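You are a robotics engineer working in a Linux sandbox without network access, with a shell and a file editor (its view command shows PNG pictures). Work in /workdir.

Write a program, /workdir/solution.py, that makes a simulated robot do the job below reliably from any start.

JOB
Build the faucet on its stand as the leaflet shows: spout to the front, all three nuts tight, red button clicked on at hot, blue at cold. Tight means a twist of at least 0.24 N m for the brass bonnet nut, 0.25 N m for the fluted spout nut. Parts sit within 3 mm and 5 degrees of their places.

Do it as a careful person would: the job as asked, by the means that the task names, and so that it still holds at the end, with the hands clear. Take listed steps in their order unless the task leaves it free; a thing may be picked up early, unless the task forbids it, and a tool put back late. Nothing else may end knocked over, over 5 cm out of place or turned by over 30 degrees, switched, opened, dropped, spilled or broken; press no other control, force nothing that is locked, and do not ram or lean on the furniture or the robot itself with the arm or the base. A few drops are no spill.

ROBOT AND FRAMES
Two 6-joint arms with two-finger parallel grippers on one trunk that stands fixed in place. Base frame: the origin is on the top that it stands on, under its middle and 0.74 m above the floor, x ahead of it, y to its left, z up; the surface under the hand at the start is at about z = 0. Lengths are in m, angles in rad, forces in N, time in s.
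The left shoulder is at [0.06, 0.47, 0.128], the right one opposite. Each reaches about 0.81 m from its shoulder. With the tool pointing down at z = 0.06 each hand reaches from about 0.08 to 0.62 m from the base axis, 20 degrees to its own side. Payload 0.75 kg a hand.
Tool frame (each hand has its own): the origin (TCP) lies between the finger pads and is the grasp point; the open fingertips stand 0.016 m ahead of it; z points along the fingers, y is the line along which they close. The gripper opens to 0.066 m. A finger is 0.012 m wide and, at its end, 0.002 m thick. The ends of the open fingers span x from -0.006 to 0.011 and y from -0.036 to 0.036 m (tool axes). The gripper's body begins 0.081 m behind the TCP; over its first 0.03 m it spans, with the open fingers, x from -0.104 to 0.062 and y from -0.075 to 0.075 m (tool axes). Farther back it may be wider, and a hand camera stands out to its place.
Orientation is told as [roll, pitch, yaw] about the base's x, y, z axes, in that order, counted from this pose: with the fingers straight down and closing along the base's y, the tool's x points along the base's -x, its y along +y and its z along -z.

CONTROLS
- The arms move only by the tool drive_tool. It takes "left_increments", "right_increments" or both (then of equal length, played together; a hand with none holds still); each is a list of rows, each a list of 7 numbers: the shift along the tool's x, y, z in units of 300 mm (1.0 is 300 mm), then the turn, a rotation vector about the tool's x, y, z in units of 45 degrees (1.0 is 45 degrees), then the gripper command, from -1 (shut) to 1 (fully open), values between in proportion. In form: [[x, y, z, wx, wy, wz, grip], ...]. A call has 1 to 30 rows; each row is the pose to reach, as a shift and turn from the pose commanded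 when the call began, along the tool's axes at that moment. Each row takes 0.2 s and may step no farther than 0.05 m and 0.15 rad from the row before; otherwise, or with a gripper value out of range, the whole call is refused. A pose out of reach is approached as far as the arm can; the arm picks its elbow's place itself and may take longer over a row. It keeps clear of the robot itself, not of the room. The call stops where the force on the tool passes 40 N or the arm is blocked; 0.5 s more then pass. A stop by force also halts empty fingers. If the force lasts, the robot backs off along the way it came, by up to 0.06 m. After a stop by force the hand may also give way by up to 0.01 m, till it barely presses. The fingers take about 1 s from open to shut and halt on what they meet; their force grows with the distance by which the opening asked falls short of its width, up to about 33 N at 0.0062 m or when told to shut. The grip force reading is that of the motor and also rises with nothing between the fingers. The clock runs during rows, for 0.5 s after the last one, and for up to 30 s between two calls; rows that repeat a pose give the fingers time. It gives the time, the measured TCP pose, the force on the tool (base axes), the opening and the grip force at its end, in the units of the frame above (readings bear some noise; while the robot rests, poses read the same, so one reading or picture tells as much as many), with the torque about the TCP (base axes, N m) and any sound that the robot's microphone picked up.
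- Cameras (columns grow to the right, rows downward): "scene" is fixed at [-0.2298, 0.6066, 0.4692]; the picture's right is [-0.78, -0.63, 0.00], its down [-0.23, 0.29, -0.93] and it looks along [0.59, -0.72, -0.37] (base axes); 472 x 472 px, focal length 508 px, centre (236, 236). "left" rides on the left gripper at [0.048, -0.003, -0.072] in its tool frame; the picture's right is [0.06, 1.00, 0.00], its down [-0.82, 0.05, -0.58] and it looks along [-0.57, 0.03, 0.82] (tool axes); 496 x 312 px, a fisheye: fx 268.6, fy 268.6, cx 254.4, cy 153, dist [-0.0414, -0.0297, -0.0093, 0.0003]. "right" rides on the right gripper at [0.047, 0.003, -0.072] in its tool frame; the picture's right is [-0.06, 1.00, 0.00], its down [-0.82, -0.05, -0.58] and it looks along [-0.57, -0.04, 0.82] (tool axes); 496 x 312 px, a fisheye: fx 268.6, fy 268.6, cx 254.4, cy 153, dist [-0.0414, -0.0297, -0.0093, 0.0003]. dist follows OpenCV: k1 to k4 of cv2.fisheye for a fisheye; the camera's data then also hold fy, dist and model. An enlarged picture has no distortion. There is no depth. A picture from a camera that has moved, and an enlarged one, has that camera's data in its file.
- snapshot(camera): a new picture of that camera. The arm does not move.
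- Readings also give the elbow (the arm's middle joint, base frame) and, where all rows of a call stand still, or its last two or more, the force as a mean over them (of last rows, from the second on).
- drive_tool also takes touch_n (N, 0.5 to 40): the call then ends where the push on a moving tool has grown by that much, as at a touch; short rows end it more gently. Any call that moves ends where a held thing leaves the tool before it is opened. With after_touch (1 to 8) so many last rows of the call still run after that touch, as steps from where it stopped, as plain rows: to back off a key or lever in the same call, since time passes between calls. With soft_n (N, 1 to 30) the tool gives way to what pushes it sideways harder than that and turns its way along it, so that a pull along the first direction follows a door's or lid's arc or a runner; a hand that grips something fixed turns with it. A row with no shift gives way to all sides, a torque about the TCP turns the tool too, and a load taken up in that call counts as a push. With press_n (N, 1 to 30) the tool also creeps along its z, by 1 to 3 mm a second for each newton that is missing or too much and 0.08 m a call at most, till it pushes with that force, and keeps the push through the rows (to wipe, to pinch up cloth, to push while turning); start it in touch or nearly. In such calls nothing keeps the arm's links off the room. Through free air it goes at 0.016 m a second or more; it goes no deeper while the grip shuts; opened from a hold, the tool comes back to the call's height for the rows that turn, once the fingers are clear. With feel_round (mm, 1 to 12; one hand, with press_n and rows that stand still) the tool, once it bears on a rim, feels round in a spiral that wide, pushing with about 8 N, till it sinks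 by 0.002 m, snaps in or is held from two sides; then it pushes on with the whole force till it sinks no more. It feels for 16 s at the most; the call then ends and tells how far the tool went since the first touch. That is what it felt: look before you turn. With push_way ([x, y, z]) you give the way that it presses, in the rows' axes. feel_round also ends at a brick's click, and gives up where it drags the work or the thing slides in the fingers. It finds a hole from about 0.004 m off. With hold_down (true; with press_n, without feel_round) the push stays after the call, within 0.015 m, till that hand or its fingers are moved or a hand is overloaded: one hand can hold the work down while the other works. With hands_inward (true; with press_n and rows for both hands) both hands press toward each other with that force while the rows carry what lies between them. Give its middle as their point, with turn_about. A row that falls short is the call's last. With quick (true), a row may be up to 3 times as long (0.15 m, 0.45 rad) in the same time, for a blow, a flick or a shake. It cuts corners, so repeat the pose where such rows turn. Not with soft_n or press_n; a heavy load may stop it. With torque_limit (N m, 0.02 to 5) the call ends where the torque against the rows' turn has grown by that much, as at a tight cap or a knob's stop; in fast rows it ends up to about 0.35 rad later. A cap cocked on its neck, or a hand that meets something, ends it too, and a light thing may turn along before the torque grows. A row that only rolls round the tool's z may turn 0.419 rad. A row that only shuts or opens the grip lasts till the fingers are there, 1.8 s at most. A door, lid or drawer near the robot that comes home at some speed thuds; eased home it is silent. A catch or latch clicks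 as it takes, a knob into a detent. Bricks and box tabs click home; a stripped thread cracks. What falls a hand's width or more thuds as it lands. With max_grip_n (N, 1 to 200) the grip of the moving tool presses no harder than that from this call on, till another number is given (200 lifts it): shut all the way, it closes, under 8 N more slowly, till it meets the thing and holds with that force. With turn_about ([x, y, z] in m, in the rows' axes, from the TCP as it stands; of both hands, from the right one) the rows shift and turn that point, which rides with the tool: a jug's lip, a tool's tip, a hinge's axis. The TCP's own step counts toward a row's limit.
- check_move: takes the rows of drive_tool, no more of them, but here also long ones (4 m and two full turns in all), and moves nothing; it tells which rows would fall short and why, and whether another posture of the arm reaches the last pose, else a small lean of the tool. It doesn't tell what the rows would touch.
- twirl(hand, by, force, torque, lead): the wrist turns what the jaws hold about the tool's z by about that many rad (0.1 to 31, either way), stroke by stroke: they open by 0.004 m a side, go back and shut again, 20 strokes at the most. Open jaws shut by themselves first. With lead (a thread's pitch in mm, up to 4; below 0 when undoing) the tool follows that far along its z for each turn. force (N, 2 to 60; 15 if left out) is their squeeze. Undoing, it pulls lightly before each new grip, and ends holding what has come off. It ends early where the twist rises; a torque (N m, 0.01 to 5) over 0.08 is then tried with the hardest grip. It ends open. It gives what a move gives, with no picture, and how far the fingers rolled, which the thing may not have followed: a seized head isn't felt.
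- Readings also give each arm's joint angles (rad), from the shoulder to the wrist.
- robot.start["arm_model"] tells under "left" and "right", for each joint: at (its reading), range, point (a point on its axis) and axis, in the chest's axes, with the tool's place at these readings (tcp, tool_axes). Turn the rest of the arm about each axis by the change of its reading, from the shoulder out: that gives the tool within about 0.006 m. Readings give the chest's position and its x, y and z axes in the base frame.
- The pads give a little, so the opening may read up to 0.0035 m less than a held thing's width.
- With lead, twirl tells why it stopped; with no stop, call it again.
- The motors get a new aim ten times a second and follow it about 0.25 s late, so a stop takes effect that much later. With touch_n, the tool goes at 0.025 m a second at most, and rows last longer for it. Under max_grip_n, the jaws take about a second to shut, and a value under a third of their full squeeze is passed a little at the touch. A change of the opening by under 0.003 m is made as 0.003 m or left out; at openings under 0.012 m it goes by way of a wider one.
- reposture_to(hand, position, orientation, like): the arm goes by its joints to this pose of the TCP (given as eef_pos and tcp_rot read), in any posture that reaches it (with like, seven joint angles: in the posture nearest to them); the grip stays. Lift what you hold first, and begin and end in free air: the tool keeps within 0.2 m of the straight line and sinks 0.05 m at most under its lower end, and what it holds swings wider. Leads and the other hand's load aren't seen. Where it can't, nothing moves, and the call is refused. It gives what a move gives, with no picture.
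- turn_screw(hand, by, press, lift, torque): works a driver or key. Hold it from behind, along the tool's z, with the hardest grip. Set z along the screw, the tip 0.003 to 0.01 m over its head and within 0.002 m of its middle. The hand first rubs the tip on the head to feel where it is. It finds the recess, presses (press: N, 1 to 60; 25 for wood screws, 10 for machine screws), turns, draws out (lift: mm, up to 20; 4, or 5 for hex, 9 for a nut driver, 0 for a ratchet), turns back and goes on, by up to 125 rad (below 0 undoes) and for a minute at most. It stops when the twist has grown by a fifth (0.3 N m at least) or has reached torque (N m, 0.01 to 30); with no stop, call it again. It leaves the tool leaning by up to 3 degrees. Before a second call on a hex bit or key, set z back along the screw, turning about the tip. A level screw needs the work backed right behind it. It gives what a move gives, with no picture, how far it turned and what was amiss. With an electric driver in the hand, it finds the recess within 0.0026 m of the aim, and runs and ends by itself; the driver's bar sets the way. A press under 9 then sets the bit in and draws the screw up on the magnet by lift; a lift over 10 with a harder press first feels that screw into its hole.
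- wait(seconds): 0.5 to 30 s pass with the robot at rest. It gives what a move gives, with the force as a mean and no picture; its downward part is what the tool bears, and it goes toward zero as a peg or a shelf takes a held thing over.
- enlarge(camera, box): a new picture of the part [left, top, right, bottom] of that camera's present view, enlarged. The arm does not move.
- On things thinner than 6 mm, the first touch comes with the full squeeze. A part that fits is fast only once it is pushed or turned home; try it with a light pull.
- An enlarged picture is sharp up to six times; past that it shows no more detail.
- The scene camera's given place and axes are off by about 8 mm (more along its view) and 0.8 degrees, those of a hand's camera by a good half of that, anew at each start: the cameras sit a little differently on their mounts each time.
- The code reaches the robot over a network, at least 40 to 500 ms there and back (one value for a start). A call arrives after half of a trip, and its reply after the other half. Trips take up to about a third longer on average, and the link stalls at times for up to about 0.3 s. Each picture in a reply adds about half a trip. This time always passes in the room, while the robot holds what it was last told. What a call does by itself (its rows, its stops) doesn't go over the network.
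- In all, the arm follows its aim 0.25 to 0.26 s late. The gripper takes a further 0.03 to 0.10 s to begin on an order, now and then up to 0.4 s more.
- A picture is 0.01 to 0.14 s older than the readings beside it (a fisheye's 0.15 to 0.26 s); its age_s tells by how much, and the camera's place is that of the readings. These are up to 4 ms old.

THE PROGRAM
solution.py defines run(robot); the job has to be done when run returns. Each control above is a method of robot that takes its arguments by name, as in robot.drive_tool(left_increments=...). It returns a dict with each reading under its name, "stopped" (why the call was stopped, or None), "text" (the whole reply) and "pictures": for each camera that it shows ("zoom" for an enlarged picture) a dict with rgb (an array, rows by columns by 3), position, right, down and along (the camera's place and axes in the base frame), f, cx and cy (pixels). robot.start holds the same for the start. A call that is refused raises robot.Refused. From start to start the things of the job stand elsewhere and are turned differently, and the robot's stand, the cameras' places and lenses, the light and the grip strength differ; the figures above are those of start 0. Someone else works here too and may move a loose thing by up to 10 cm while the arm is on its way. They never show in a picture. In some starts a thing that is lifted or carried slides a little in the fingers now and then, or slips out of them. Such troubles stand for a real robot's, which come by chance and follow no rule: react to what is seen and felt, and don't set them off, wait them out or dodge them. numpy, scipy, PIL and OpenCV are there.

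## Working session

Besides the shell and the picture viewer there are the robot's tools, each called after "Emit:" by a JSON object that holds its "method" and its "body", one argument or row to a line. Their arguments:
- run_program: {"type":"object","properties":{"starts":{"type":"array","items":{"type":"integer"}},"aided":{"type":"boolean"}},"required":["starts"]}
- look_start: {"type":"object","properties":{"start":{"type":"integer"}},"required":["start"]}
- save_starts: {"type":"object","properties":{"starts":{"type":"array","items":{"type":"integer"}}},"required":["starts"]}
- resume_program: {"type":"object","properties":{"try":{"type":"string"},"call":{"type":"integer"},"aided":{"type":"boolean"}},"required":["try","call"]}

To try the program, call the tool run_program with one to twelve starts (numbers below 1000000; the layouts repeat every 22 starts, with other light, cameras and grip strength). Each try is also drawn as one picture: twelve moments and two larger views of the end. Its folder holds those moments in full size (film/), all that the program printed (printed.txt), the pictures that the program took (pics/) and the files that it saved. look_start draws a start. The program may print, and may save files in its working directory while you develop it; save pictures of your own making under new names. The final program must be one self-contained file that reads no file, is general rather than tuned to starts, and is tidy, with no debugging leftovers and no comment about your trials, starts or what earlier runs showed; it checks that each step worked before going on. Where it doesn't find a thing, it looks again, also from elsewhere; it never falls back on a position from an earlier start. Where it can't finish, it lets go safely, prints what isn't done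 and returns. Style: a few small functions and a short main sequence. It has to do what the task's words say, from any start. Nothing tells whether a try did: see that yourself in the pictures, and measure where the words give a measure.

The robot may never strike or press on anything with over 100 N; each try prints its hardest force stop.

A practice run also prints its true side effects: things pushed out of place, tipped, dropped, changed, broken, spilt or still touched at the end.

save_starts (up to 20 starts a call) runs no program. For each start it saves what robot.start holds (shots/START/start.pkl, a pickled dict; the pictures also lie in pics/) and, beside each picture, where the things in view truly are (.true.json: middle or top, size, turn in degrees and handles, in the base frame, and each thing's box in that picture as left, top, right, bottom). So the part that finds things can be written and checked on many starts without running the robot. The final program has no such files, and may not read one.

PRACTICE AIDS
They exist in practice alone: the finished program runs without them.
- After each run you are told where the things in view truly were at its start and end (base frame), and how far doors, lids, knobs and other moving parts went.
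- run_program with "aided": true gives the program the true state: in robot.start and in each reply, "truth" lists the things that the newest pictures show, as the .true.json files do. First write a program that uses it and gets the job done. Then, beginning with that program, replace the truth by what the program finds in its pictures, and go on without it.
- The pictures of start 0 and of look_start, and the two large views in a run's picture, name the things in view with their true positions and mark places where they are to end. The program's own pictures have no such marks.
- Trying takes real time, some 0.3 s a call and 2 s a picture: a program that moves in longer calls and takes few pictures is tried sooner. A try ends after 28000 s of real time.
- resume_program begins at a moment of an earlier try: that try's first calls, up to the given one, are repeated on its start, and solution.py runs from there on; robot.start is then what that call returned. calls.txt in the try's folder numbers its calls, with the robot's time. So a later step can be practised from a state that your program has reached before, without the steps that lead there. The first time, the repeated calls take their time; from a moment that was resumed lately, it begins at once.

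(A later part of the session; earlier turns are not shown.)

Emit:
{"method": "run_program", "body": {
  "starts": [44,45,46,47,48,49,50,51,52,53,54,55],
  "aided": true
}}

```text
start 44: the program ran to its end; ended at 3573 s after 1898 calls; force stops 2, the hardest at 41 N; side effects: none; picture: runs/058_start44/film.png
truly, at the start (base frame, m): chrome deck plate middle [0.409, -0.08, 0.019], turned -90.0 degrees; valve cartridge middle [0.246, 0.115, 0.047], turned -90.0 degrees; fiber gasket middle [0.246, 0.172, 0.022], turned -90.0 degrees; chrome dome middle [0.316, 0.128, 0.031], turned -90.0 degrees; cross handle middle [0.329, 0.218, 0.022], turned -90.0 degrees; spout seal ring middle [0.44, -0.325, 0.022], turned -90.0 degrees; valve cartridge middle [0.246, -0.275, 0.047], turned -90.0 degrees; fiber gasket middle [0.246, -0.332, 0.022], turned -90.0 degrees; chrome dome middle [0.316, -0.288, 0.031], turned -90.0 degrees; cross handle middle [0.329, -0.378, 0.022], turned -90.0 degrees; spout seal ring middle [0.44, -0.395, 0.022], turned -90.0 degrees; swing spout middle [0.439, 0.169, 0.045], turned -180.0 degrees; spray diverter middle [0.384, -0.33, 0.03], turned -90.0 degrees; brass bonnet nut middle [0.252, 0.246, 0.023], turned -22.0 degrees; red index button middle [0.382, 0.185, 0.019], turned -90.0 degrees; brass bonnet nut middle [0.252, -0.395, 0.023], turned -90.0 degrees
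truly, at the end (base frame, m): chrome deck plate middle [0.288, -0.081, 0.049], turned -90.0 degrees; valve cartridge middle [0.288, 0.021, 0.087], turned -91.0 degrees; fiber gasket middle [0.288, 0.022, 0.079], turned -85.0 degrees; chrome dome middle [0.289, 0.021, 0.075], turned -94.0 degrees; cross handle middle [0.289, 0.021, 0.104], turned 180.0 degrees; spout seal ring middle [0.289, -0.08, 0.058], turned -127.0 degrees; valve cartridge middle [0.287, -0.182, 0.087], turned -91.0 degrees; chrome dome middle [0.288, -0.181, 0.075], turned -61.0 degrees; cross handle middle [0.287, -0.182, 0.104], turned -90.0 degrees; spout seal ring middle [0.309, -0.338, 0.014], turned 11.0 degrees; swing spout middle [0.211, -0.08, 0.092], turned -90.0 degrees; spray diverter middle [0.288, -0.08, 0.11], turned -36.0 degrees; brass bonnet nut middle [0.288, 0.022, 0.074], turned -107.0 degrees; red index button middle [0.288, 0.022, 0.121], turned -106.0 degrees; blue index button middle [0.288, -0.182, 0.121], turned -165.0 degrees; fluted spout nut middle [0.288, -0.08, 0.119], turned 148.0 degrees
the diverter does not go on; trying again
the seal ring is not where it was; trying again
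no seal ring is to be seen; trying again
no seal ring is to be seen; trying again
no seal ring is to be seen; trying again
no seal ring is to be seen; trying again
no seal ring is to be seen; trying again
no seal ring is to be seen; trying again

start 45: the program ran to its end; ended at 4007 s after 1880 calls; force stops 3, the hardest at 52 N; side effects: none; picture: runs/058_start45/film.png
truly, at the start (base frame, m): chrome deck plate middle [0.409, -0.08, 0.019], turned -90.0 degrees; valve cartridge middle [0.246, 0.115, 0.047], turned -90.0 degrees; fiber gasket middle [0.246, 0.172, 0.022], turned -90.0 degrees; chrome dome middle [0.316, 0.128, 0.031], turned -90.0 degrees; cross handle middle [0.185, 0.241, 0.012], turned 115.0 degrees; spout seal ring middle [0.44, -0.325, 0.022], turned -90.0 degrees; valve cartridge middle [0.246, -0.275, 0.047], turned -90.0 degrees; fiber gasket middle [0.246, -0.332, 0.022], turned -90.0 degrees; chrome dome middle [0.316, -0.288, 0.031], turned -90.0 degrees; cross handle middle [0.329, -0.378, 0.022], turned -90.0 degrees; spout seal ring middle [0.44, -0.395, 0.022], turned -90.0 degrees; swing spout middle [0.439, 0.169, 0.045], turned -180.0 degrees; spray diverter middle [0.382, -0.391, 0.03], turned 60.0 degrees; brass bonnet nut middle [0.252, 0.235, 0.023], turned -90.0 degrees; red index button middle [0.389, 0.179, 0.019], turned 138.0 degrees; brass bonnet nut middle [0.252, -0.395, 0.023], turned -90.0 degrees
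truly, at the end (base frame, m): chrome deck plate middle [0.289, -0.08, 0.049], turned -90.0 degrees; valve cartridge middle [0.289, 0.022, 0.087], turned -90.0 degrees; fiber gasket middle [0.289, 0.022, 0.079], turned -84.0 degrees; chrome dome middle [0.291, 0.022, 0.075], turned -105.0 degrees; cross handle middle [0.289, 0.022, 0.104], turned 90.0 degrees; spout seal ring middle [0.289, -0.08, 0.058], turned -125.0 degrees; valve cartridge middle [0.289, -0.181, 0.087], turned -91.0 degrees; fiber gasket middle [0.29, -0.18, 0.079], turned -49.0 degrees; chrome dome middle [0.29, -0.18, 0.075], turned -151.0 degrees; cross handle middle [0.289, -0.18, 0.104], turned 0.0 degrees; spout seal ring middle [0.29, -0.08, 0.104], turned -136.0 degrees; swing spout middle [0.213, -0.079, 0.096], turned -91.0 degrees; spray diverter middle [0.16, -0.079, 0.006], turned -151.0 degrees; brass bonnet nut middle [0.289, 0.022, 0.074], turned -154.0 degrees; red index button middle [0.289, 0.022, 0.121], turned 62.0 degrees; brass bonnet nut middle [0.289, -0.181, 0.074], turned -64.0 degrees
the diverter does not go on; trying again
a place is out of reach; trying again
a place is out of reach; trying again
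a place is out of reach; trying again
a place is out of reach; trying again
a place is out of reach; trying again
a place is out of reach; trying again
the handle is not where it was; trying again
the left hand was stopped: stopped in row 5 (left hand): the force on the tool passed its limit at 41 N (the readings are from after the stop); the commanded pose is now the measured one; trying again
the right hand was stopped: stopped in row 8 (right hand): the force on the tool passed its limit at 52 N (the readings are from after the stop); the commanded pose is now the measured one; trying again

start 46: the program ran to its end; ended at 2889 s after 1452 calls; force stops 2, the hardest at 41 N; side effects: none; picture: runs/058_start46/film.png
truly, at the start (base frame, m): chrome deck plate middle [0.509, -0.08, 0.019], turned -90.0 degrees; valve cartridge middle [0.346, 0.115, 0.047], turned -90.0 degrees; fiber gasket middle [0.346, 0.172, 0.022], turned -90.0 degrees; chrome dome middle [0.416, 0.128, 0.031], turned -90.0 degrees; cross handle middle [0.277, 0.137, 0.01], turned 45.0 degrees; spout seal ring middle [0.54, -0.325, 0.022], turned -90.0 degrees; valve cartridge middle [0.346, -0.275, 0.047], turned -90.0 degrees; fiber gasket middle [0.346, -0.332, 0.022], turned -90.0 degrees; chrome dome middle [0.416, -0.288, 0.031], turned -90.0 degrees; cross handle middle [0.435, -0.404, 0.022], turned 153.0 degrees; spout seal ring middle [0.54, -0.395, 0.022], turned -90.0 degrees; swing spout middle [0.539, 0.169, 0.045], turned -180.0 degrees; spray diverter middle [0.581, -0.4, 0.018], turned 70.0 degrees; brass bonnet nut middle [0.348, 0.242, 0.023], turned 44.0 degrees; red index button middle [0.482, 0.185, 0.019], turned -90.0 degrees;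 brass bonnet nut middle [0.352, -0.395, 0.023], turned -90.0 degrees
truly, at the end (base frame, m): chrome deck plate middle [0.387, -0.08, 0.049], turned -90.0 degrees; valve cartridge middle [0.388, 0.022, 0.087], turned -106.0 degrees; fiber gasket middle [0.388, 0.022, 0.079], turned -107.0 degrees; chrome dome middle [0.389, 0.021, 0.075], turned -104.0 degrees; cross handle middle [0.388, 0.021, 0.104], turned 0.0 degrees; spout seal ring middle [0.388, -0.081, 0.058], turned -136.0 degrees; valve cartridge middle [0.388, -0.181, 0.087], turned -75.0 degrees; fiber gasket middle [0.388, -0.18, 0.079], turned -47.0 degrees; chrome dome middle [0.387, -0.182, 0.075], turned -135.0 degrees; cross handle middle [0.388, -0.181, 0.104], turned 180.0 degrees; spout seal ring middle [0.389, -0.081, 0.104], turned 4.0 degrees; swing spout middle [0.312, -0.08, 0.096], turned -91.0 degrees; brass bonnet nut middle [0.388, 0.022, 0.074], turned -91.0 degrees; red index button middle [0.388, 0.022, 0.121], turned -120.0 degrees; brass bonnet nut middle [0.388, -0.181, 0.074], turned -49.0 degrees; blue index button middle [0.388, -0.181, 0.121], turned -117.0 degrees
the diverter does not go on; trying again
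the left hand was stopped: stopped in row 5 (left hand): the force on the tool passed its limit at 41 N (the readings are from after the stop); the commanded pose is now the measured one; trying again
the handle does not go on; trying again

start 47: the program ran to its end; ended at 2781 s after 1478 calls; force stops 2, the hardest at 52 N; side effects: none; picture: runs/058_start47/film.png
truly, at the start (base frame, m): chrome deck plate middle [0.409, -0.08, 0.019], turned -90.0 degrees; valve cartridge middle [0.246, 0.115, 0.047], turned -90.0 degrees; fiber gasket middle [0.246, 0.172, 0.022], turned -90.0 degrees; chrome dome middle [0.316, 0.128, 0.031], turned -90.0 degrees; cross handle middle [0.174, 0.233, 0.011], turned -105.0 degrees; spout seal ring middle [0.44, -0.325, 0.022], turned -90.0 degrees; valve cartridge middle [0.246, -0.275, 0.047], turned -90.0 degrees; fiber gasket middle [0.246, -0.332, 0.022], turned -90.0 degrees; chrome dome middle [0.316, -0.288, 0.031], turned -90.0 degrees; cross handle middle [0.329, -0.378, 0.022], turned -90.0 degrees; spout seal ring middle [0.44, -0.395, 0.022], turned -90.0 degrees; swing spout middle [0.439, 0.169, 0.045], turned -180.0 degrees; spray diverter middle [0.386, -0.437, 0.018], turned -50.0 degrees; brass bonnet nut middle [0.252, 0.235, 0.023], turned -90.0 degrees; red index button middle [0.382, 0.185, 0.019], turned -90.0 degrees; brass bonnet nut middle [0.252, -0.395, 0.023], turned -90.0 degrees
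truly, at the end (base frame, m): chrome deck plate middle [0.288, -0.08, 0.049], turned -90.0 degrees; valve cartridge middle [0.289, 0.022, 0.087], turned -90.0 degrees; fiber gasket middle [0.289, 0.022, 0.079], turned -91.0 degrees; chrome dome middle [0.289, 0.021, 0.075], turned -150.0 degrees; cross handle middle [0.288, 0.022, 0.104], turned -89.0 degrees; spout seal ring middle [0.289, -0.08, 0.058], turned -124.0 degrees; valve cartridge middle [0.288, -0.181, 0.087], turned -91.0 degrees; fiber gasket middle [0.288, -0.181, 0.079], turned -46.0 degrees; chrome dome middle [0.288, -0.182, 0.075], turned -150.0 degrees; cross handle middle [0.288, -0.182, 0.104], turned -89.0 degrees; spout seal ring middle [0.289, -0.08, 0.104], turned -133.0 degrees; swing spout middle [0.213, -0.08, 0.096], turned -91.0 degrees; spray diverter middle [0.289, -0.08, 0.11], turned 11.0 degrees; brass bonnet nut middle [0.289, 0.022, 0.074], turned -171.0 degrees; red index button middle [0.289, 0.022, 0.121], turned -120.0 degrees; brass bonnet nut middle [0.289, -0.181, 0.074], turned -49.0 degrees
the deck plate is not where it was; trying again
the left hand was stopped: stopped in row 8 (left hand): the force on the tool passed its limit at 50 N (the readings are from after the stop); the commanded pose is now the measured one; trying again
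the right hand was stopped: stopped in row 8 (right hand): the force on the tool passed its limit at 52 N (the readings are from after the stop); the commanded pose is now the measured one; trying again
the blue button is not where it was; trying again
the blue button is not where it was; trying again
the blue button is not where it was; trying again
the blue button is not where it was; trying again
the blue button is not where it was; trying again
the blue button is not where it was; trying again
the blue button is not where it was; trying again

start 48: the program ran to its end; ended at 3978 s after 2277 calls; force stops 2, the hardest at 40 N; side effects: tf dome0 on the floor; picture: runs/058_start48/film.png
truly, at the start (base frame, m): chrome deck plate middle [0.509, -0.08, 0.019], turned -90.0 degrees; valve cartridge middle [0.346, 0.115, 0.047], turned -90.0 degrees; fiber gasket middle [0.346, 0.172, 0.022], turned -90.0 degrees; chrome dome middle [0.416, 0.128, 0.031], turned -90.0 degrees; cross handle middle [0.419, 0.291, 0.012], turned -7.0 degrees; spout seal ring middle [0.54, -0.325, 0.022], turned -90.0 degrees; valve cartridge middle [0.346, -0.275, 0.047], turned -90.0 degrees; fiber gasket middle [0.346, -0.332, 0.022], turned -90.0 degrees; chrome dome middle [0.416, -0.288, 0.031], turned -90.0 degrees; cross handle middle [0.429, -0.378, 0.022], turned -90.0 degrees; spout seal ring middle [0.54, -0.395, 0.022], turned -90.0 degrees; swing spout middle [0.539, 0.169, 0.045], turned -180.0 degrees; spray diverter middle [0.463, -0.319, 0.03], turned -89.0 degrees; brass bonnet nut middle [0.352, 0.235, 0.023], turned -90.0 degrees; red index button middle [0.482, 0.185, 0.019], turned -90.0 degrees; brass bonnet nut middle [0.352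, -0.395, 0.023], turned -90.0 degrees
truly, at the end (base frame, m): chrome deck plate middle [0.387, -0.082, 0.049], turned -90.0 degrees; valve cartridge middle [0.386, 0.02, 0.087], turned -105.0 degrees; fiber gasket middle [0.385, 0.021, 0.079], turned -106.0 degrees; chrome dome middle [-1.741, 0.219, -0.715], turned 128.0 degrees; cross handle middle [0.385, 0.021, 0.095], turned -89.0 degrees; spout seal ring middle [0.386, -0.081, 0.058], turned -134.0 degrees; valve cartridge middle [0.386, -0.183, 0.087], turned -75.0 degrees; fiber gasket middle [0.386, -0.183, 0.079], turned -76.0 degrees; chrome dome middle [0.387, -0.183, 0.075], turned 0.0 degrees; cross handle middle [0.387, -0.182, 0.104], turned -180.0 degrees; spout seal ring middle [0.387, -0.081, 0.104], turned 19.0 degrees; swing spout middle [0.312, -0.101, 0.096], turned -76.0 degrees; brass bonnet nut middle [0.386, 0.021, 0.074], turned -167.0 degrees; red index button middle [0.386, 0.021, 0.121], turned -119.0 degrees; brass bonnet nut middle [0.386, -0.183, 0.074], turned -46.0 degrees; blue index button middle [0.386, -0.183, 0.121], turned -29.0 degrees
the dome does not go on; trying again
the left hand was stopped: stopped in row 21 (left hand): the held thing left the tool; the commanded pose is now the measured one; trying again
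the dome does not go on; trying again
the left hand was stopped: stopped in row 17 (left hand): the held thing left the tool; the commanded pose is now the measured one; trying again
the dome does not go on; trying again
the handle is not on its post; trying again
something keeps the fingers from the handle; trying again
the handle does not go on; trying again
the handle does not go on; trying again
the handle does not go on; trying again
the handle is not where it was; trying again
the handle does not go on; trying again
the handle does not show on its post; trying again
the handle does not show on its post; trying again
the handle does not show on its post; trying again
the handle does not show on its post; trying again
the handle does not show on its post; trying again
the handle does not show on its post; trying again
the right hand was stopped: stopped in row 6 (right hand): the force on the tool passed its limit at 40 N (the readings are from after the stop); the commanded pose is now the measured one; trying again
the handle does not show on its post; trying again
the handle does not show on its post; trying again
the handle does not show on its post; trying again
the handle does not show on its post; trying again
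the handle does not show on its post; trying again
the handle does not show on its post; trying again
the handle does not show on its post; trying again
the handle does not show on its post; trying again
the handle does not show on its post; trying again
the handle does not show on its post; trying again
the handle does not show on its post; trying again
the handle does not show on its post; trying again

start 49: the program ran to its end; ended at 7643 s after 3454 calls; force stops 0; side effects: none; picture: runs/058_start49/film.png
truly, at the start (base frame, m): chrome deck plate middle [0.509, -0.08, 0.019], turned -90.0 degrees; valve cartridge middle [0.346, 0.115, 0.047], turned -90.0 degrees; fiber gasket middle [0.346, 0.172, 0.022], turned -90.0 degrees; chrome dome middle [0.406, 0.139, 0.031], turned 38.0 degrees; cross handle middle [0.429, 0.218, 0.022], turned -90.0 degrees; spout seal ring middle [0.54, -0.325, 0.022], turned -90.0 degrees; valve cartridge middle [0.346, -0.275, 0.047], turned -90.0 degrees; fiber gasket middle [0.346, -0.332, 0.022], turned -90.0 degrees; chrome dome middle [0.411, -0.298, 0.031], turned 34.0 degrees; cross handle middle [0.429, -0.378, 0.022], turned -90.0 degrees; spout seal ring middle [0.54, -0.395, 0.022], turned -90.0 degrees; swing spout middle [0.539, 0.169, 0.045], turned -180.0 degrees; spray diverter middle [0.577, -0.443, 0.018], turned 10.0 degrees; brass bonnet nut middle [0.352, 0.235, 0.023], turned -90.0 degrees; red index button middle [0.482, 0.185, 0.019], turned -90.0 degrees; brass bonnet nut middle [0.347, -0.411, 0.023], turned 60.0 degrees
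truly, at the end (base frame, m): chrome deck plate middle [0.388, -0.079, 0.049], turned -90.0 degrees; valve cartridge middle [0.388, 0.021, 0.087], turned -106.0 degrees; fiber gasket middle [0.471, 0.001, 0.014], turned 27.0 degrees; chrome dome middle [0.389, 0.021, 0.075], turned 12.0 degrees; cross handle middle [0.388, 0.021, 0.104], turned -89.0 degrees; valve cartridge middle [0.388, -0.182, 0.087], turned -75.0 degrees; fiber gasket middle [0.374, -0.041, 0.068], turned -103.0 degrees; chrome dome middle [0.388, -0.181, 0.075], turned 142.0 degrees; cross handle middle [0.387, -0.182, 0.104], turned -89.0 degrees; spout seal ring middle [0.533, -0.394, 0.024], turned -91.0 degrees; swing spout middle [0.311, -0.08, 0.092], turned -90.0 degrees; brass bonnet nut middle [0.388, 0.021, 0.071], turned -40.0 degrees; red index button middle [0.388, 0.021, 0.121], turned -89.0 degrees; brass bonnet nut middle [0.388, -0.182, 0.071], turned -129.0 degrees; blue index button middle [0.388, -0.182, 0.121], turned -69.0 degrees; fluted spout nut middle [0.388, -0.08, 0.119], turned 138.0 degrees
the right hand was stopped: stopped in row 5 (right hand): the held thing left the tool; the commanded pose is now the measured one; trying again
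the left hand was stopped: stopped in row 2 (left hand): the held thing left the tool; the commanded pose is now the measured one; trying again
the right hand was stopped: stopped in row 2 (right hand): the held thing left the tool; the commanded pose is now the measured one; trying again
no gasket is to be seen; trying again
no gasket is to be seen; trying again
no gasket is to be seen; trying again
no gasket is to be seen; trying again
no gasket is to be seen; trying again
no gasket is to be seen; trying again
no gasket is to be seen; trying again
no gasket is to be seen; trying again
no gasket is to be seen; trying again
no gasket is to be seen; trying again
no gasket is to be seen; trying again
no gasket is to be seen; trying again
the bonnet nut does not go on; trying again
the fingers missed the bonnet nut; trying again
the diverter does not go on; trying again
the seal ring does not go home; trying again
the seal ring does not go home; trying again
the seal ring does not go home; trying again
the seal ring does not go home; trying again
the seal ring does not go home; trying again
the seal ring is not where it was; trying again
the seal ring is not where it was; trying again
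the seal ring is not where it was; trying again
the seal ring is not where it was; trying again
the seal ring is not where it was; trying again
the seal ring is not where it was; trying again
the seal ring is not where it was; trying again
the handle does not go on; trying again

start 50: the program ran to its end; ended at 7288 s after 3616 calls; force stops 4, the hardest at 40 N; side effects: none; picture: runs/058_start50/film.png
truly, at the start (base frame, m): chrome deck plate middle [0.409, -0.08, 0.019], turned -90.0 degrees; valve cartridge middle [0.246, 0.115, 0.047], turned -90.0 degrees; fiber gasket middle [0.246, 0.172, 0.022], turned -90.0 degrees; chrome dome middle [0.316, 0.128, 0.031], turned -90.0 degrees; cross handle middle [0.329, 0.218, 0.022], turned -90.0 degrees; spout seal ring middle [0.44, -0.325, 0.022], turned -90.0 degrees; valve cartridge middle [0.246, -0.275, 0.047], turned -90.0 degrees; fiber gasket middle [0.246, -0.332, 0.022], turned -90.0 degrees; chrome dome middle [0.316, -0.288, 0.031], turned -90.0 degrees; cross handle middle [0.347, -0.41, 0.022], turned -90.0 degrees; spout seal ring middle [0.44, -0.395, 0.022], turned -90.0 degrees; swing spout middle [0.439, 0.169, 0.045], turned -180.0 degrees; spray diverter middle [0.384, -0.33, 0.03], turned -90.0 degrees; brass bonnet nut middle [0.252, 0.235, 0.023], turned -90.0 degrees; red index button middle [0.391, 0.202, 0.019], turned 41.0 degrees; brass bonnet nut middle [0.252, -0.395, 0.023], turned -90.0 degrees
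truly, at the end (base frame, m): chrome deck plate middle [0.288, -0.081, 0.049], turned -90.0 degrees; valve cartridge middle [0.288, 0.021, 0.087], turned -91.0 degrees; fiber gasket middle [0.289, 0.02, 0.079], turned -90.0 degrees; chrome dome middle [0.289, 0.021, 0.075], turned -105.0 degrees; cross handle middle [0.288, 0.02, 0.104], turned -90.0 degrees; spout seal ring middle [0.273, -0.116, 0.058], turned 169.0 degrees; valve cartridge middle [0.289, -0.182, 0.087], turned -91.0 degrees; fiber gasket middle [0.288, -0.181, 0.079], turned -46.0 degrees; chrome dome middle [0.29, -0.182, 0.075], turned -150.0 degrees; cross handle middle [0.289, -0.181, 0.104], turned -1.0 degrees; spout seal ring middle [0.288, -0.08, 0.101], turned -140.0 degrees; swing spout middle [0.25, -0.147, 0.089], turned -30.0 degrees; spray diverter middle [0.288, -0.081, 0.11], turned -96.0 degrees; brass bonnet nut middle [0.288, 0.021, 0.074], turned -154.0 degrees; red index button middle [0.288, 0.021, 0.121], turned 27.0 degrees; brass bonnet nut middle [0.288, -0.182, 0.074], turned -49.0 degrees
the diverter does not go on; trying again
the seal ring is not where it was; trying again
the seal ring is not in the fingers; trying again
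the seal ring does not go home; trying again
the seal ring does not go home; trying again
the seal ring does not go home; trying again
the seal ring does not go home; trying again
the seal ring does not go home; trying again
the spout does not go on; trying again
the spout is not on its post; trying again
no spout is to be seen; trying again
no spout is to be seen; trying again
no spout is to be seen; trying again
no spout is to be seen; trying again
no spout is to be seen; trying again
the seal ring is not on its post; trying again
no seal ring is to be seen; trying again
no seal ring is to be seen; trying again
no seal ring is to be seen; trying again
no seal ring is to be seen; trying again
no seal ring is to be seen; trying again
no seal ring is to be seen; trying again
the spout does not show on its post; trying again
the spout does not show on its post; trying again
the spout does not show on its post; trying again
the spout does not show on its post; trying again
the spout is not in the fingers; trying again
the spout does not show on its post; trying again
the right hand was stopped: stopped in row 20 (right hand): the force on the tool passed its limit at 40 N (the readings are from after the stop); the commanded pose is now the measured one; trying again
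the blue button is not on its post; trying again
no blue button is to be seen; trying again
no blue button is to be seen; trying again
no blue button is to be seen; trying again
no blue button is to be seen; trying again
no blue button is to be seen; trying again
no blue button is to be seen; trying again

start 51: the program ran to its end; ended at 2341 s after 1398 calls; force stops 3, the hardest at 60 N; side effects: none; picture: runs/058_start51/film.png
truly, at the start (base frame, m): chrome deck plate middle [0.509, -0.08, 0.019], turned -90.0 degrees; valve cartridge middle [0.484, 0.09, 0.047], turned -51.0 degrees; fiber gasket middle [0.346, 0.172, 0.022], turned -90.0 degrees; chrome dome middle [0.416, 0.128, 0.031], turned -90.0 degrees; cross handle middle [0.428, 0.307, 0.01], turned 134.0 degrees; spout seal ring middle [0.54, -0.325, 0.022], turned -90.0 degrees; valve cartridge middle [0.373, -0.277, 0.047], turned -64.0 degrees; fiber gasket middle [0.346, -0.332, 0.022], turned -90.0 degrees; chrome dome middle [0.434, -0.295, 0.031], turned -87.0 degrees; cross handle middle [0.455, -0.395, 0.022], turned 127.0 degrees; spout seal ring middle [0.54, -0.395, 0.022], turned -90.0 degrees; swing spout middle [0.539, 0.169, 0.045], turned -180.0 degrees; spray diverter middle [0.582, -0.397, 0.018], turned 16.0 degrees; brass bonnet nut middle [0.371, 0.221, 0.023], turned -134.0 degrees; red index button middle [0.482, 0.185, 0.019], turned -90.0 degrees; brass bonnet nut middle [0.352, -0.395, 0.023], turned -90.0 degrees
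truly, at the end (base frame, m): chrome deck plate middle [0.388, -0.079, 0.049], turned -90.0 degrees; valve cartridge middle [0.387, 0.023, 0.087], turned -74.0 degrees; fiber gasket middle [0.388, 0.023, 0.079], turned -45.0 degrees; chrome dome middle [0.388, 0.022, 0.075], turned -150.0 degrees; cross handle middle [0.388, 0.022, 0.104], turned 91.0 degrees; spout seal ring middle [0.387, -0.08, 0.058], turned -141.0 degrees; valve cartridge middle [0.387, -0.181, 0.087], turned -51.0 degrees; fiber gasket middle [0.388, -0.181, 0.079], turned -47.0 degrees; chrome dome middle [0.387, -0.182, 0.075], turned -42.0 degrees; cross handle middle [0.387, -0.18, 0.104], turned -179.0 degrees; spout seal ring middle [0.388, -0.08, 0.104], turned -138.0 degrees; swing spout middle [0.311, -0.079, 0.096], turned -91.0 degrees; brass bonnet nut middle [0.387, 0.022, 0.074], turned 133.0 degrees; red index button middle [0.387, 0.022, 0.121], turned -169.0 degrees; brass bonnet nut middle [0.387, -0.181, 0.074], turned -49.0 degrees; blue index button middle [0.387, -0.181, 0.121], turned 115.0 degrees
the right hand was stopped: stopped in row 5 (right hand): the force on the tool passed its limit at 60 N (the readings are from after the stop); the commanded pose is now the measured one; trying again

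start 52: the program ran to its end; ended at 2229 s after 1203 calls; force stops 0; side effects: none; picture: runs/058_start52/film.png
truly, at the start (base frame, m): chrome deck plate middle [0.409, -0.08, 0.019], turned -90.0 degrees; valve cartridge middle [0.246, 0.115, 0.047], turned -90.0 degrees; fiber gasket middle [0.246, 0.172, 0.022], turned -90.0 degrees; chrome dome middle [0.316, 0.128, 0.031], turned -90.0 degrees; cross handle middle [0.329, 0.218, 0.022], turned -90.0 degrees; spout seal ring middle [0.44, -0.325, 0.022], turned -90.0 degrees; valve cartridge middle [0.246, -0.275, 0.047], turned -90.0 degrees; fiber gasket middle [0.246, -0.332, 0.022], turned -90.0 degrees; chrome dome middle [0.316, -0.288, 0.031], turned -90.0 degrees; cross handle middle [0.36, -0.419, 0.022], turned 83.0 degrees; spout seal ring middle [0.44, -0.395, 0.022], turned -90.0 degrees; swing spout middle [0.439, 0.169, 0.045], turned -180.0 degrees; spray diverter middle [0.332, -0.344, 0.03], turned -135.0 degrees; brass bonnet nut middle [0.252, 0.235, 0.023], turned -90.0 degrees; red index button middle [0.382, 0.185, 0.019], turned -90.0 degrees; brass bonnet nut middle [0.252, -0.395, 0.023], turned -90.0 degrees
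truly, at the end (base frame, m): chrome deck plate middle [0.289, -0.078, 0.049], turned -90.0 degrees; valve cartridge middle [0.289, 0.022, 0.087], turned -91.0 degrees; fiber gasket middle [0.289, 0.021, 0.079], turned -88.0 degrees; chrome dome middle [0.29, 0.022, 0.075], turned -105.0 degrees; cross handle middle [0.29, 0.022, 0.104], turned -179.0 degrees; spout seal ring middle [0.289, -0.08, 0.058], turned -33.0 degrees; valve cartridge middle [0.289, -0.181, 0.087], turned -91.0 degrees; fiber gasket middle [0.29, -0.181, 0.079], turned -48.0 degrees; chrome dome middle [0.289, -0.182, 0.075], turned -150.0 degrees; cross handle middle [0.289, -0.181, 0.104], turned 90.0 degrees; spout seal ring middle [0.289, -0.08, 0.104], turned -139.0 degrees; swing spout middle [0.213, -0.078, 0.096], turned -92.0 degrees; spray diverter middle [0.289, -0.08, 0.11], turned -105.0 degrees; brass bonnet nut middle [0.289, 0.022, 0.074], turned -156.0 degrees; red index button middle [0.289, 0.022, 0.121], turned -103.0 degrees; brass bonnet nut middle [0.288, -0.181, 0.074], turned -47.0 degrees

start 53: the program ran to its end; ended at 3007 s after 1480 calls; force stops 1, the hardest at 45 N; side effects: none; picture: runs/058_start53/film.png
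truly, at the start (base frame, m): chrome deck plate middle [0.509, -0.08, 0.019], turned -90.0 degrees; valve cartridge middle [0.346, 0.115, 0.047], turned -90.0 degrees; fiber gasket middle [0.346, 0.172, 0.022], turned -90.0 degrees; chrome dome middle [0.416, 0.128, 0.031], turned -90.0 degrees; cross handle middle [0.429, 0.218, 0.022], turned -90.0 degrees; spout seal ring middle [0.54, -0.325, 0.022], turned -90.0 degrees; valve cartridge middle [0.346, -0.275, 0.047], turned -90.0 degrees; fiber gasket middle [0.346, -0.332, 0.022], turned -90.0 degrees; chrome dome middle [0.416, -0.288, 0.031], turned -90.0 degrees; cross handle middle [0.444, -0.387, 0.022], turned -170.0 degrees; spout seal ring middle [0.54, -0.395, 0.022], turned -90.0 degrees; swing spout middle [0.539, 0.169, 0.045], turned -180.0 degrees; spray diverter middle [0.484, -0.33, 0.03], turned -90.0 degrees; brass bonnet nut middle [0.352, 0.235, 0.023], turned -90.0 degrees; red index button middle [0.482, 0.185, 0.019], turned -90.0 degrees; brass bonnet nut middle [0.352, -0.395, 0.023], turned -90.0 degrees
truly, at the end (base frame, m): chrome deck plate middle [0.388, -0.081, 0.049], turned -90.0 degrees; valve cartridge middle [0.388, 0.021, 0.087], turned -105.0 degrees; fiber gasket middle [0.388, 0.021, 0.079], turned -106.0 degrees; chrome dome middle [0.389, 0.02, 0.075], turned -90.0 degrees; cross handle middle [0.388, 0.021, 0.104], turned -91.0 degrees; valve cartridge middle [0.388, -0.182, 0.087], turned -76.0 degrees; fiber gasket middle [0.388, -0.181, 0.079], turned -47.0 degrees; chrome dome middle [0.387, -0.182, 0.075], turned -150.0 degrees; cross handle middle [0.388, -0.182, 0.104], turned -90.0 degrees; swing spout middle [0.312, -0.079, 0.096], turned -92.0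 degrees; brass bonnet nut middle [0.388, 0.021, 0.074], turned -151.0 degrees; red index button middle [0.388, 0.021, 0.121], turned -121.0 degrees; brass bonnet nut middle [0.388, -0.182, 0.074], turned -49.0 degrees; blue index button middle [0.24, 0.018, 0.007], turned -29.0 degrees; orange crew t-shirt middle [0.491, -0.562, 0.046], its own corners (two of the hem, then the upper outer ends) [[0.534, -0.463, 0.002], [0.515, -0.495, 0.002], [0.451, -0.465, 0.031], [0.465, -0.466, 0.004]], the middle of its top edge [0.47, -0.62, 0.079], 12% lying open
something keeps the fingers from the handle; trying again
the right hand was stopped: stopped in row 6 (right hand): the force on the tool passed its limit at 45 N (the readings are from after the stop); the commanded pose is now the measured one; trying again
the blue button is not where it was; trying again
the blue button is not where it was; trying again
the blue button is not where it was; trying again
the blue button is not where it was; trying again
the blue button is not where it was; trying again
the blue button is not where it was; trying again
the blue button is not where it was; trying again

start 54: the program ran to its end; ended at 2620 s after 1406 calls; force stops 0; side effects: none; picture: runs/058_start54/film.png
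truly, at the start (base frame, m): chrome deck plate middle [0.409, -0.08, 0.019], turned -90.0 degrees; valve cartridge middle [0.246, 0.115, 0.047], turned -90.0 degrees; fiber gasket middle [0.246, 0.172, 0.022], turned -90.0 degrees; chrome dome middle [0.316, 0.128, 0.031], turned -90.0 degrees; cross handle middle [0.186, 0.198, 0.012], turned 100.0 degrees; spout seal ring middle [0.44, -0.325, 0.022], turned -90.0 degrees; valve cartridge middle [0.246, -0.275, 0.047], turned -90.0 degrees; fiber gasket middle [0.246, -0.332, 0.022], turned -90.0 degrees; chrome dome middle [0.316, -0.288, 0.031], turned -90.0 degrees; cross handle middle [0.358, -0.392, 0.022], turned -67.0 degrees; spout seal ring middle [0.44, -0.395, 0.022], turned -90.0 degrees; swing spout middle [0.439, 0.169, 0.045], turned -180.0 degrees; spray diverter middle [0.483, -0.423, 0.018], turned -177.0 degrees; brass bonnet nut middle [0.252, 0.235, 0.023], turned -90.0 degrees; red index button middle [0.382, 0.185, 0.019], turned -90.0 degrees; brass bonnet nut middle [0.252, -0.395, 0.023], turned -90.0 degrees
truly, at the end (base frame, m): chrome deck plate middle [0.29, -0.08, 0.049], turned -90.0 degrees; valve cartridge middle [0.289, 0.022, 0.087], turned -90.0 degrees; fiber gasket middle [0.289, 0.022, 0.079], turned -84.0 degrees; chrome dome middle [0.29, 0.023, 0.075], turned -151.0 degrees; cross handle middle [0.289, 0.023, 0.104], turned 89.0 degrees; spout seal ring middle [0.29, -0.08, 0.058], turned -124.0 degrees; valve cartridge middle [0.289, -0.181, 0.087], turned -91.0 degrees; fiber gasket middle [0.289, -0.18, 0.079], turned -45.0 degrees; chrome dome middle [0.289, -0.182, 0.075], turned -149.0 degrees; cross handle middle [0.29, -0.181, 0.104], turned -1.0 degrees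; spout seal ring middle [0.29, -0.08, 0.104], turned -135.0 degrees; swing spout middle [0.213, -0.079, 0.096], turned -91.0 degrees; spray diverter middle [0.509, -0.412, 0.007], turned 71.0 degrees; brass bonnet nut middle [0.289, 0.022, 0.074], turned -154.0 degrees; red index button middle [0.289, 0.022, 0.121], turned -88.0 degrees; brass bonnet nut middle [0.289, -0.181, 0.074], turned -47.0 degrees
the diverter is not in the fingers; trying again
the diverter cannot be reached; trying again
the diverter cannot be reached; trying again
the diverter cannot be reached; trying again
the diverter cannot be reached; trying again
the diverter cannot be reached; trying again
the diverter cannot be reached; trying again

start 55: the program ran to its end; ended at 3500 s after 1832 calls; force stops 4, the hardest at 45 N; side effects: none; picture: runs/058_start55/film.png
truly, at the start (base frame, m): chrome deck plate middle [0.509, -0.08, 0.019], turned -90.0 degrees; valve cartridge middle [0.346, 0.115, 0.047], turned -90.0 degrees; fiber gasket middle [0.346, 0.172, 0.022], turned -90.0 degrees; chrome dome middle [0.416, 0.128, 0.031], turned -90.0 degrees; cross handle middle [0.421, 0.286, 0.012], turned 178.0 degrees; spout seal ring middle [0.54, -0.325, 0.022], turned -90.0 degrees; valve cartridge middle [0.346, -0.275, 0.047], turned -90.0 degrees; fiber gasket middle [0.346, -0.332, 0.022], turned -90.0 degrees; chrome dome middle [0.416, -0.288, 0.031], turned -90.0 degrees; cross handle middle [0.468, -0.409, 0.022], turned 107.0 degrees; spout seal ring middle [0.54, -0.395, 0.022], turned -90.0 degrees; swing spout middle [0.539, 0.169, 0.045], turned -180.0 degrees; spray diverter middle [0.428, -0.343, 0.03], turned -82.0 degrees; brass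 bonnet nut middle [0.352, 0.235, 0.023], turned -90.0 degrees; red index button middle [0.482, 0.185, 0.019], turned -90.0 degrees; brass bonnet nut middle [0.352, -0.395, 0.023], turned -90.0 degrees
truly, at the end (base frame, m): chrome deck plate middle [0.388, -0.08, 0.049], turned -90.0 degrees; valve cartridge middle [0.388, 0.021, 0.087], turned -106.0 degrees; fiber gasket middle [0.387, 0.021, 0.079], turned -105.0 degrees; chrome dome middle [0.388, 0.021, 0.075], turned -150.0 degrees; cross handle middle [0.388, 0.021, 0.104], turned 178.0 degrees; spout seal ring middle [0.389, -0.08, 0.058], turned -152.0 degrees; valve cartridge middle [0.387, -0.182, 0.087], turned -76.0 degrees; fiber gasket middle [0.388, -0.182, 0.079], turned -46.0 degrees; chrome dome middle [0.387, -0.182, 0.075], turned -15.0 degrees; cross handle middle [0.387, -0.181, 0.104], turned 92.0 degrees; spout seal ring middle [0.375, -0.127, 0.058], turned 101.0 degrees; swing spout middle [0.311, -0.08, 0.092], turned -90.0 degrees; spray diverter middle [0.387, -0.08, 0.11], turned -66.0 degrees; brass bonnet nut middle [0.387, 0.021, 0.074], turned -166.0 degrees; red index button middle [0.387, 0.021, 0.121], turned -121.0 degrees; brass bonnet nut middle [0.387, -0.182, 0.074], turned -51.0 degrees
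the seal ring does not come along; trying again
the seal ring is not where it was; trying again
the seal ring is not where it was; trying again
the seal ring is not in the fingers; trying again
the seal ring cannot be reached; trying again
the seal ring cannot be reached; trying again
the seal ring cannot be reached; trying again
the right hand was stopped: stopped in row 5 (right hand): the force on the tool passed its limit at 42 N (the readings are from after the stop); the commanded pose is now the measured one; trying again
```

```bash
cd /workdir; cat > st <<'EOF'
#!/bin/bash
# st RUN STEP [lines] [width]: the log of one step
d=$(ls -d /workdir/runs/${1}* | tail -1)
awk -v s="$2" '/^== STEP/{on=($3==s)} /^== END/{on=0} on' $d/dev.log | sed 's/  */ /g; s/\[ /[/g; s/ (the readings are from after the stop)//; s/; the commanded pose is now the measured one//' | grep -vE '^ (found|tips|locate)' | head -${3:-40} | cut -c1-${4:-200}
EOF
chmod +x st; for s in 44 45 46 54; do ./st 058_start$s 7 22; done; grep -h 'END' runs/058*/dev.log
```

```text
== STEP 7 diverter y=0 call 593 t=964 11:04:19 cpu 38 rss 431
 plan diverter right 0.0 (97.6 -249.0 52.0 h30 l0) -> (0.9 1.6 137.0 h60 l0)
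 pre diverter k029 (95.5 -250.3 12.0 y0 t0.0) moved [-0.5 -0.3 -0. 0. -0. 0. ] c 0.30 TRUE d[-1.6 0.3 0. ] z12 y0 t0
 reach [-0.4 1.2 0.1 -0. 0. 0.2] [-8.9 -3.2 -0.6]
 shut [0.5 1.1 0.2] w 11.6 f 30.2
 lifted w 11.6
 held diverter k030 (-2.2 -1.2 128.5 y30 t0.6) moved [0.6 0.9 0. -0. 0. -0. ] c 0.23 TRUE d[-1.8 -1. 0.5] z129 y30 t1
 over [-2. -1.2 25.2 -0.4 -0.3 -0.1] headroom 31
 sink 4 22.9/5 21.6/12 21.3/17 [-1.1 0.1] [4.1 8.2]
 wiggle 1.2 [-1.9 -1.7 21.5]
 sink 4 21.4/12 21.3/11 [-1.4 -1.1] [0.5 -0.8]
 wiggle 2.2 [-2. -1. 21.4]
 sink 4 21.3/14 21.3/14 [-2.1 -1.2] [2. 3.3]
 wiggle 3.2 [-2.2 -0.1 21.4]
 sink 4 21.3/15 21.3/11 [-2.3 -0.3] [-1. -0.1]
 wiggle 4.2 [-1.6 -0.7 21.1]
 sink 4 21.0/12 21.0/16 [-1.5 -0.9] [2.8 4.5]
 TROUBLE the diverter does not go on
 sink 4 9.7/5 6.7/4 3.9/4 -0.2/4 -1.6/11 -1.7/18 [0.2 -2.4] [0.1 2.2]
 laid (-119.5 -2.4 -1.7 y60 t0.4)
 sink 4 16.7/5 13.0/5 9.3/5 .. 3.6/0 1.0/3 -0.9/4 -2.0/5 -8.2/5 [-0.3 -0.2] [0.2 1.6]
 proud -8.2
== STEP 7 diverter y=0 call 624 t=1242 11:11:40 cpu 35 rss 431
 plan diverter right 0.0 (93.8 -311.5 52.0 h15 l0) -> (0.9 1.6 137.0 h60 l0)
 pre diverter k029 (93.4 -311.2 12.0 y-0 t0.0) moved [1.4 0.8 0. -0. -0. -0. ] c 0.26 TRUE d[-0.4 0.2 -0. ] z12 y150 t0
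 reach [0.2 1.2 0. 0.1 -0.1 0.3] [-4.8 0.6 -3.9]
 shut [0.9 1.1 0.7] w 11.6 f 31.5
 lifted w 11.6
 held diverter k030 (-2.0 -2.9 130.5 y45 t0.7) moved [0.2 0.2 -0. 0. 0. 0. ] c 0.27 TRUE d[-0.8 0.8 -0.5] z130 y195 t1
 over [-1.1 -1.2 28.4 0.1 -0.3 -0.3] headroom 31
 sink 4 26.4/4 24.6/5 22.4/10 22.3/14 22.3/17 [-0.9 -1.6] [3.6 7. ]
 wiggle 1.2 [-0.7 -1.1 22.1]
 sink 4 22.1/8 21.6/13 [-0.3 -0.6] [3.3 4.4]
 wiggle 2.2 [-1.9 -1.9 21.9]
 sink 4 22.0/10 22.0/12 [-1.9 -2. ] [-0.2 -1.2]
 wiggle 3.2 [-1.9 -1.1 21.8]
 sink 4 21.8/15 21.8/13 [-1.5 -0.9] [1. 2.3]
 wiggle 4.2 [-1.2 -0.6 21.1]
 sink 4 21.1/16 21.1/18 [-1. -0.9] [6.4 8.8]
 TROUBLE the diverter does not go on
 sink 4 8.6/4 4.8/5 0.6/4 -1.4/12 -1.4/13 -1.7/18 [-0.3 -2. ] [-0.1 3.6]
 laid (-120.1 -1.7 -1.7 y60 t0.6)
 sink 4 11.3/2 9.5/5 7.5/5 6.4/4 -0.7/4 -5.8/5 [-0. -0.7] [1.2 1.1]
 proud -5.8
== STEP 7 diverter y=0 call 559 t=1105 11:08:26 cpu 35 rss 410
 plan diverter right 5.4 (190.5 -320.8 41.5 h30 l17) -> (-1.2 -1.2 138.5 h45 l17)
 pre diverter k029 (194.0 -320.6 0.0 y-0 t0.0) moved [2. -0.6 0. -0. -0. -0. ] c 0.25 TRUE d[-2.1 0.6 -0. ] z0 y160 t0
 reach [0.3 1. 0.1 0. -0.1 0. ] [12.8 1.4 -3.2]
 shut [0.1 0.8 0.6] w 11.7 f 27.6
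 lifted w 11.7
 held diverter k030 (1.8 -6.0 130.7 y14 t1.5) moved [0.2 -0.2 0. -0. 0. -0. ] c 0.29 TRUE d[-2.4 -0.1 0.3] z131 y175 t2
 over [-0.9 -2.4 27.9 0.1 -0.4 -0.1] headroom 31
 sink 4 25.6/5 24.7/6 21.0/14 20.8/18 [0.7 -0.8] [6. 8.2]
 wiggle 1.2 [-0.3 -2.5 21.1]
 sink 4 20.9/12 20.8/15 [0.6 -1.3] [3.8 5.5]
 wiggle 2.2 [0.2 -2.6 21. ]
 sink 4 20.8/10 20.8/9 [1.2 -1.3] [-4.1 -5.3]
 wiggle 3.2 [-0.1 -2.3 20.9]
 sink 4 20.8/8 20.8/8 [0.6 -1.5] [-3.2 -3.1]
 wiggle 4.2 [0.6 -1.9 20.9]
 sink 4 20.8/7 20.8/10 [0.6 -1.8] [-2.1 -2.2]
 TROUBLE the diverter does not go on
 sink 4 8.5/5 4.8/5 2.0/5 -1.0/7 -1.1/10 -1.2/12 [1.2 -1.8] [-0.8 -3.8]
 laid (-118.7 -1.5 -1.2 y30 t0.4)
 sink 4 16.7/5 14.3/4 10.9/5 6.4/4 1.0/4 -2.1/5 [0.3 0.2] [7.7 8.6]
 proud -2.1
== STEP 7 diverter y=0 call 574 t=1010 11:06:17 cpu 34 rss 433
 plan diverter right 1.2 (195.6 -344.9 40.0 h-30 l0) -> (1.0 1.6 137.0 h60 l0)
 pre diverter k029 (193.9 -344.0 0.0 y-0 t0.0) moved [-0.1 -0. 0. -0. 0. -0. ] c 0.23 TRUE d[0. 1. -0.] z0 y-87 t0
 reach [0.3 0.9 0.2 -0.2 -0.2 0.2] [-6.7 -0.7 1.8]
 shut [0.2 0.9 -0.8] w 0.0 f 22.9
 TROUBLE the diverter is not in the fingers
 TROUBLE the diverter cannot be reached
 TROUBLE the diverter cannot be reached
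 TROUBLE the diverter cannot be reached
 TROUBLE the diverter cannot be reached
 TROUBLE the diverter cannot be reached
 TROUBLE the diverter cannot be reached
 STEP FAILED Trouble('the diverter could not be fitted') 
== END t=3573 12:11:31
== END t=4007 12:16:27
== END t=2889 12:03:54
== END t=2780 11:49:01
== END t=3978 12:28:54
== END t=7642 13:48:03
== END t=7288 13:32:07
== END t=2341 11:52:22
== END t=2229 11:50:23
== END t=3007 11:58:32
== END t=2619 11:52:54
== END t=3500 12:12:44
```

```bash
cd /workdir; ./st 058_start45 7 60 | tail -12; ./st 058_start47 17 24;  ./st 058_start53 17 12; ./st 058_start51 16 30; ./st 058_start51 17 40
```

```text
 sink 4 9.4/4 6.6/4 3.4/4 1.1/5 -0.4/11 -0.4/14 -0.4/18 [-1.1 -0. ] [-1.3 1.3]
 laid (-121.1 -15.0 6.0 y120 t89.8)
 sink 4 17.5/5 12.3/6 9.1/5 5.3/6 1.3/6 -3.9/4 [-0.6 0.3] [2. 2.]
 proud -3.9
 plan diverter right 13.4 (-139.0 15.5 18.0 h120 l10) -> (-5.7 -9.9 131.1 h60 l80)
 pre diverter k090 (-120.9 -15.0 6.5 y120 t90.0) moved [1.1 -1. -0. -0. -0. -0.2] c 0.17 TRUE d[-0.1 0.4 -0.4] z-3 y-60 t90
 reach [-1.1 -0. -0.1 0.2 0. 0.1] [-1.7 -4.7 1.5]
 shut [-0.6 0.4 0.1] w 11.6 f 31.5
 lifted w 11.6
 TROUBLE a place is out of reach
 sink 4 9.2/4 5.8/4 2.5/4 -0.4/7 -0.4/14 -0.4/16 [-0.6 -0.7] [-0.4 -1. ]
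 laid (-120.6 -15.8 6.2 y120 t90.1)
== STEP 17 blue button y=-102 call 1210 t=2157 11:39:16 cpu 86 rss 436
 plan blue button left 8.3 (93.6 199.1 31.0 h-30 l0) -> (-120.0 133.1 19.0 h-90 l0)
 pre blue button k102 (93.2 200.6 12.0 y-0 t0.0) moved [1.2 0.6 0. -0. -0. -0. ] c 0.34 TRUE none
 reach [-0.9 0.6 0.4 -0.1 0.1 0.1] [1.6 -1.6 4.4]
 shut [-1. 0.7 -0. ] w 19.4 f 30.1
 lifted w 19.4
 sink 4 9.9/4 7.2/4 4.9/4 2.3/4 -0.1/4 -0.9/12 -0.9/18 [0.7 -0.2] [0.6 -4.1]
 laid (-119.2 134.7 -0.9 y-60 t0.3)
 plan blue button right 0.3 (-119.2 136.6 19.0 h90 l0) -> (1.3 -100.3 134.3 h45 l0)
 pre blue button k103 (-119.6 133.6 0.0 y-60 t0.0) moved [-0.3 -1.1 0. 0. -0. -0. ] c 0.19 TRUE none
 TROUBLE the blue button is not where it was
 plan blue button right 0.3 (-120.0 135.9 19.0 h90 l0) -> (1.3 -100.3 134.3 h45 l0)
 pre blue button k118 (-119.5 133.7 0.0 y-0 t0.0) moved [0.5 -0.3 0. 0. -0. -0. ] c 0.19 TRUE none
 TROUBLE the blue button is not where it was
 plan blue button right 0.3 (-120.0 135.9 19.0 h90 l0) -> (1.3 -100.3 134.3 h45 l0)
 pre blue button k133 (-119.5 133.7 0.0 y-0 t0.0) moved [0.5 -0.3 0. 0. -0. -0. ] c 0.19 TRUE none
 TROUBLE the blue button is not where it was
 plan blue button right 0.3 (-120.0 135.9 19.0 h90 l0) -> (1.3 -100.3 134.3 h45 l0)
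 pre blue button k148 (-119.5 133.5 0.0 y-0 t0.0) moved [0.5 -0.5 0. 0. -0. -0. ] c 0.19 TRUE none
 TROUBLE the blue button is not where it was
 plan blue button right 0.3 (-120.0 135.9 19.0 h90 l0) -> (1.3 -100.3 134.3 h45 l0)
 pre blue button k163 (-119.5 133.6 0.0 y-0 t0.0) moved [0.5 -0.4 0. 0. -0. -0. ] c 0.19 TRUE none
 TROUBLE the blue button is not where it was
 plan blue button right 0.3 (-120.0 135.9 19.0 h90 l0) -> (1.3 -100.3 134.3 h45 l0)
== STEP 17 blue button y=-102 call 1210 t=2326 11:48:41 cpu 63 rss 406
 plan blue button left 8.2 (93.0 198.4 31.0 h-60 l0) -> (-148.1 105.0 19.0 h0 l0)
 pre blue button k086 (93.0 200.1 12.0 y-0 t0.0) moved [1. 0.1 0. -0. -0. -0. ] c 0.36 TRUE none
 reach [-0.8 0.1 0.2 0.1 -0.1 -0.1] [-0.7 0.1 4. ]
 shut [-1.3 0. -0.9] w 19.5 f 32.6
 lifted w 19.5
 sink 4 12.5/4 10.0/4 8.3/4 5.1/4 3.1/4 1.3/4 0.9/9 0.8/10 [0.7 -4.8] [-4.9 10.4]
 laid (-149.3 100.1 0.8 y60 t0.4)
 plan blue button right 0.1 (-149.3 102.0 19.0 h90 l0) -> (1.3 -100.3 134.3 h45 l0)
 pre blue button k087 (-149.4 98.0 0.0 y60 t0.0) moved [-0.1 -2.1 0. 0. 0. -0. ] c 0.19 TRUE none
 TROUBLE the blue button is not where it was
 plan blue button right 0.1 (-150.0 99.9 19.0 h90 l0) -> (1.3 -100.3 134.3 h45 l0)
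== STEP 16 red button y=102 call 1264 t=2113 11:44:57 cpu 57 rss 409
 plan red button left 5.1 (92.2 266.1 31.9 h30 l8) -> (0.1 101.4 135.2 h-60 l8)
 pre red button k071 (93.6 264.9 12.0 y-0 t0.0) moved [1.6 -1.1 0. 0. -0. -0. ] c 0.29 TRUE d[-1.6 0.1 0.1] z12 y0 t0
 reach [-0.4 0. -1.4 0.1 -0. 0.2] [-0.4 0.1 4.1]
 shut [-0.6 -0.2 -1.9] w 19.4 f 26.9
 lifted w 19.4
 held red button k072 (1.3 99.8 130.9 y-91 t0.1) moved [-0.2 0.1 0. -0. -0. -0. ] c 0.21 TRUE d[-2.3 1.2 0.2] z131 y269 t0
 over [2.3 -0.3 10.9 0.1 -0.2 -0.2] headroom 16
 sink 4 6.6/3 6.4/9 6.4/12 [2.4 -0.2] [12. -15.6]
 wiggle 1.2 [1.5 0.5 6.5]
 sink 32 6.6/10 6.6/6 6.5/3 6.4/7 6.3/16 5.6/18 1.5/24 -2.7/34 [-1.2 1.8] [6.6 -7.8]
 #1315 drive_tool: heard: snap
 sink 32 21.8/4 17.3/5 9.7/4 .. 1.8/8 1.2/7 0.7/22 0.5/27 0.2/22 [0.1 0. ] [-3.2 2.3]
 proud 0.2
== STEP 17 blue button y=-102 call 1317 t=2196 11:48:21 cpu 58 rss 409
 plan blue button left 10.5 (77.0 228.4 31.0 h-60 l0) -> (-148.1 105.0 19.0 h0 l0)
 pre blue button k073 (77.0 230.1 12.0 y-0 t0.0) moved [1. 0.1 0. -0. -0. -0. ] c 0.35 TRUE none
 reach [-0.3 0.5 0.2 -0.2 0.2 0. ] [2.2 -2.2 4.2]
 shut [-0.3 0.7 -0.5] w 19.4 f 26.3
 lifted w 19.4
 sink 4 11.1/5 7.9/5 4.3/4 3.0/10 2.9/14 [1.6 -2.9] [-2.4 5.9]
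 laid (-148.3 102.1 2.9 y60 t0.3)
 plan blue button right 0.0 (-147.8 104.0 19.0 h75 l0) -> (1.3 -100.3 134.3 h45 l0)
 pre blue button k074 (-145.7 102.2 0.0 y60 t0.0) moved [2.5 0.1 0. 0. -0. -0. ] c 0.27 TRUE none
 reach [0.3 -1.4 -2.1 -0.1 -0.1 0. ] [-1.2 -3.9 -2.5]
 shut [0.4 -0.1 1.4] w 19.4 f 27.1
 lifted w 19.4
 held blue button k075 (0.3 -99.3 137.5 y30 t0.6) moved [1. 0.6 0. 0. 0. 0. ] c 0.22 TRUE none
 over [-2.4 1.4 9.6 0.3 0.1 0.1] headroom 16
 sink 4 7.7/5 6.9/5 6.2/14 [-1.7 1.3] [4.2 3.9]
 wiggle 1.2 [-2.1 0.6 5.9]
 sink 32 6.0/14 5.8/18 5.9/22 5.3/26 5.2/26 4.8/29 3.3/31 -4.5/32 [-1.5 -0.2] [-3. -3.3]
 #1387 drive_tool: heard: snap
 sink 32 18.4/5 12.6/4 9.6/6 7.7/14 6.3/12 5.6/15 5.2/18 1.8/24 [3.5 -0.6] [11.1 6.4]
 proud 1.8
 set handle k076 (0.0 101.6 95.2 y1 t0.0) moved [0. 0. 1.2 0. 0. 0.3] c 0.24 TRUE d[-1. 0.4 -1.2] z94 y181 t0
 set handle k077 (-0.0 -101.6 95.5 y90 t0.0) moved [-0. 0. 1.5 -0. -0. -0.3] c 0.25 TRUE d[-2. 1.6 -1.5] z94 y-89 t0
```

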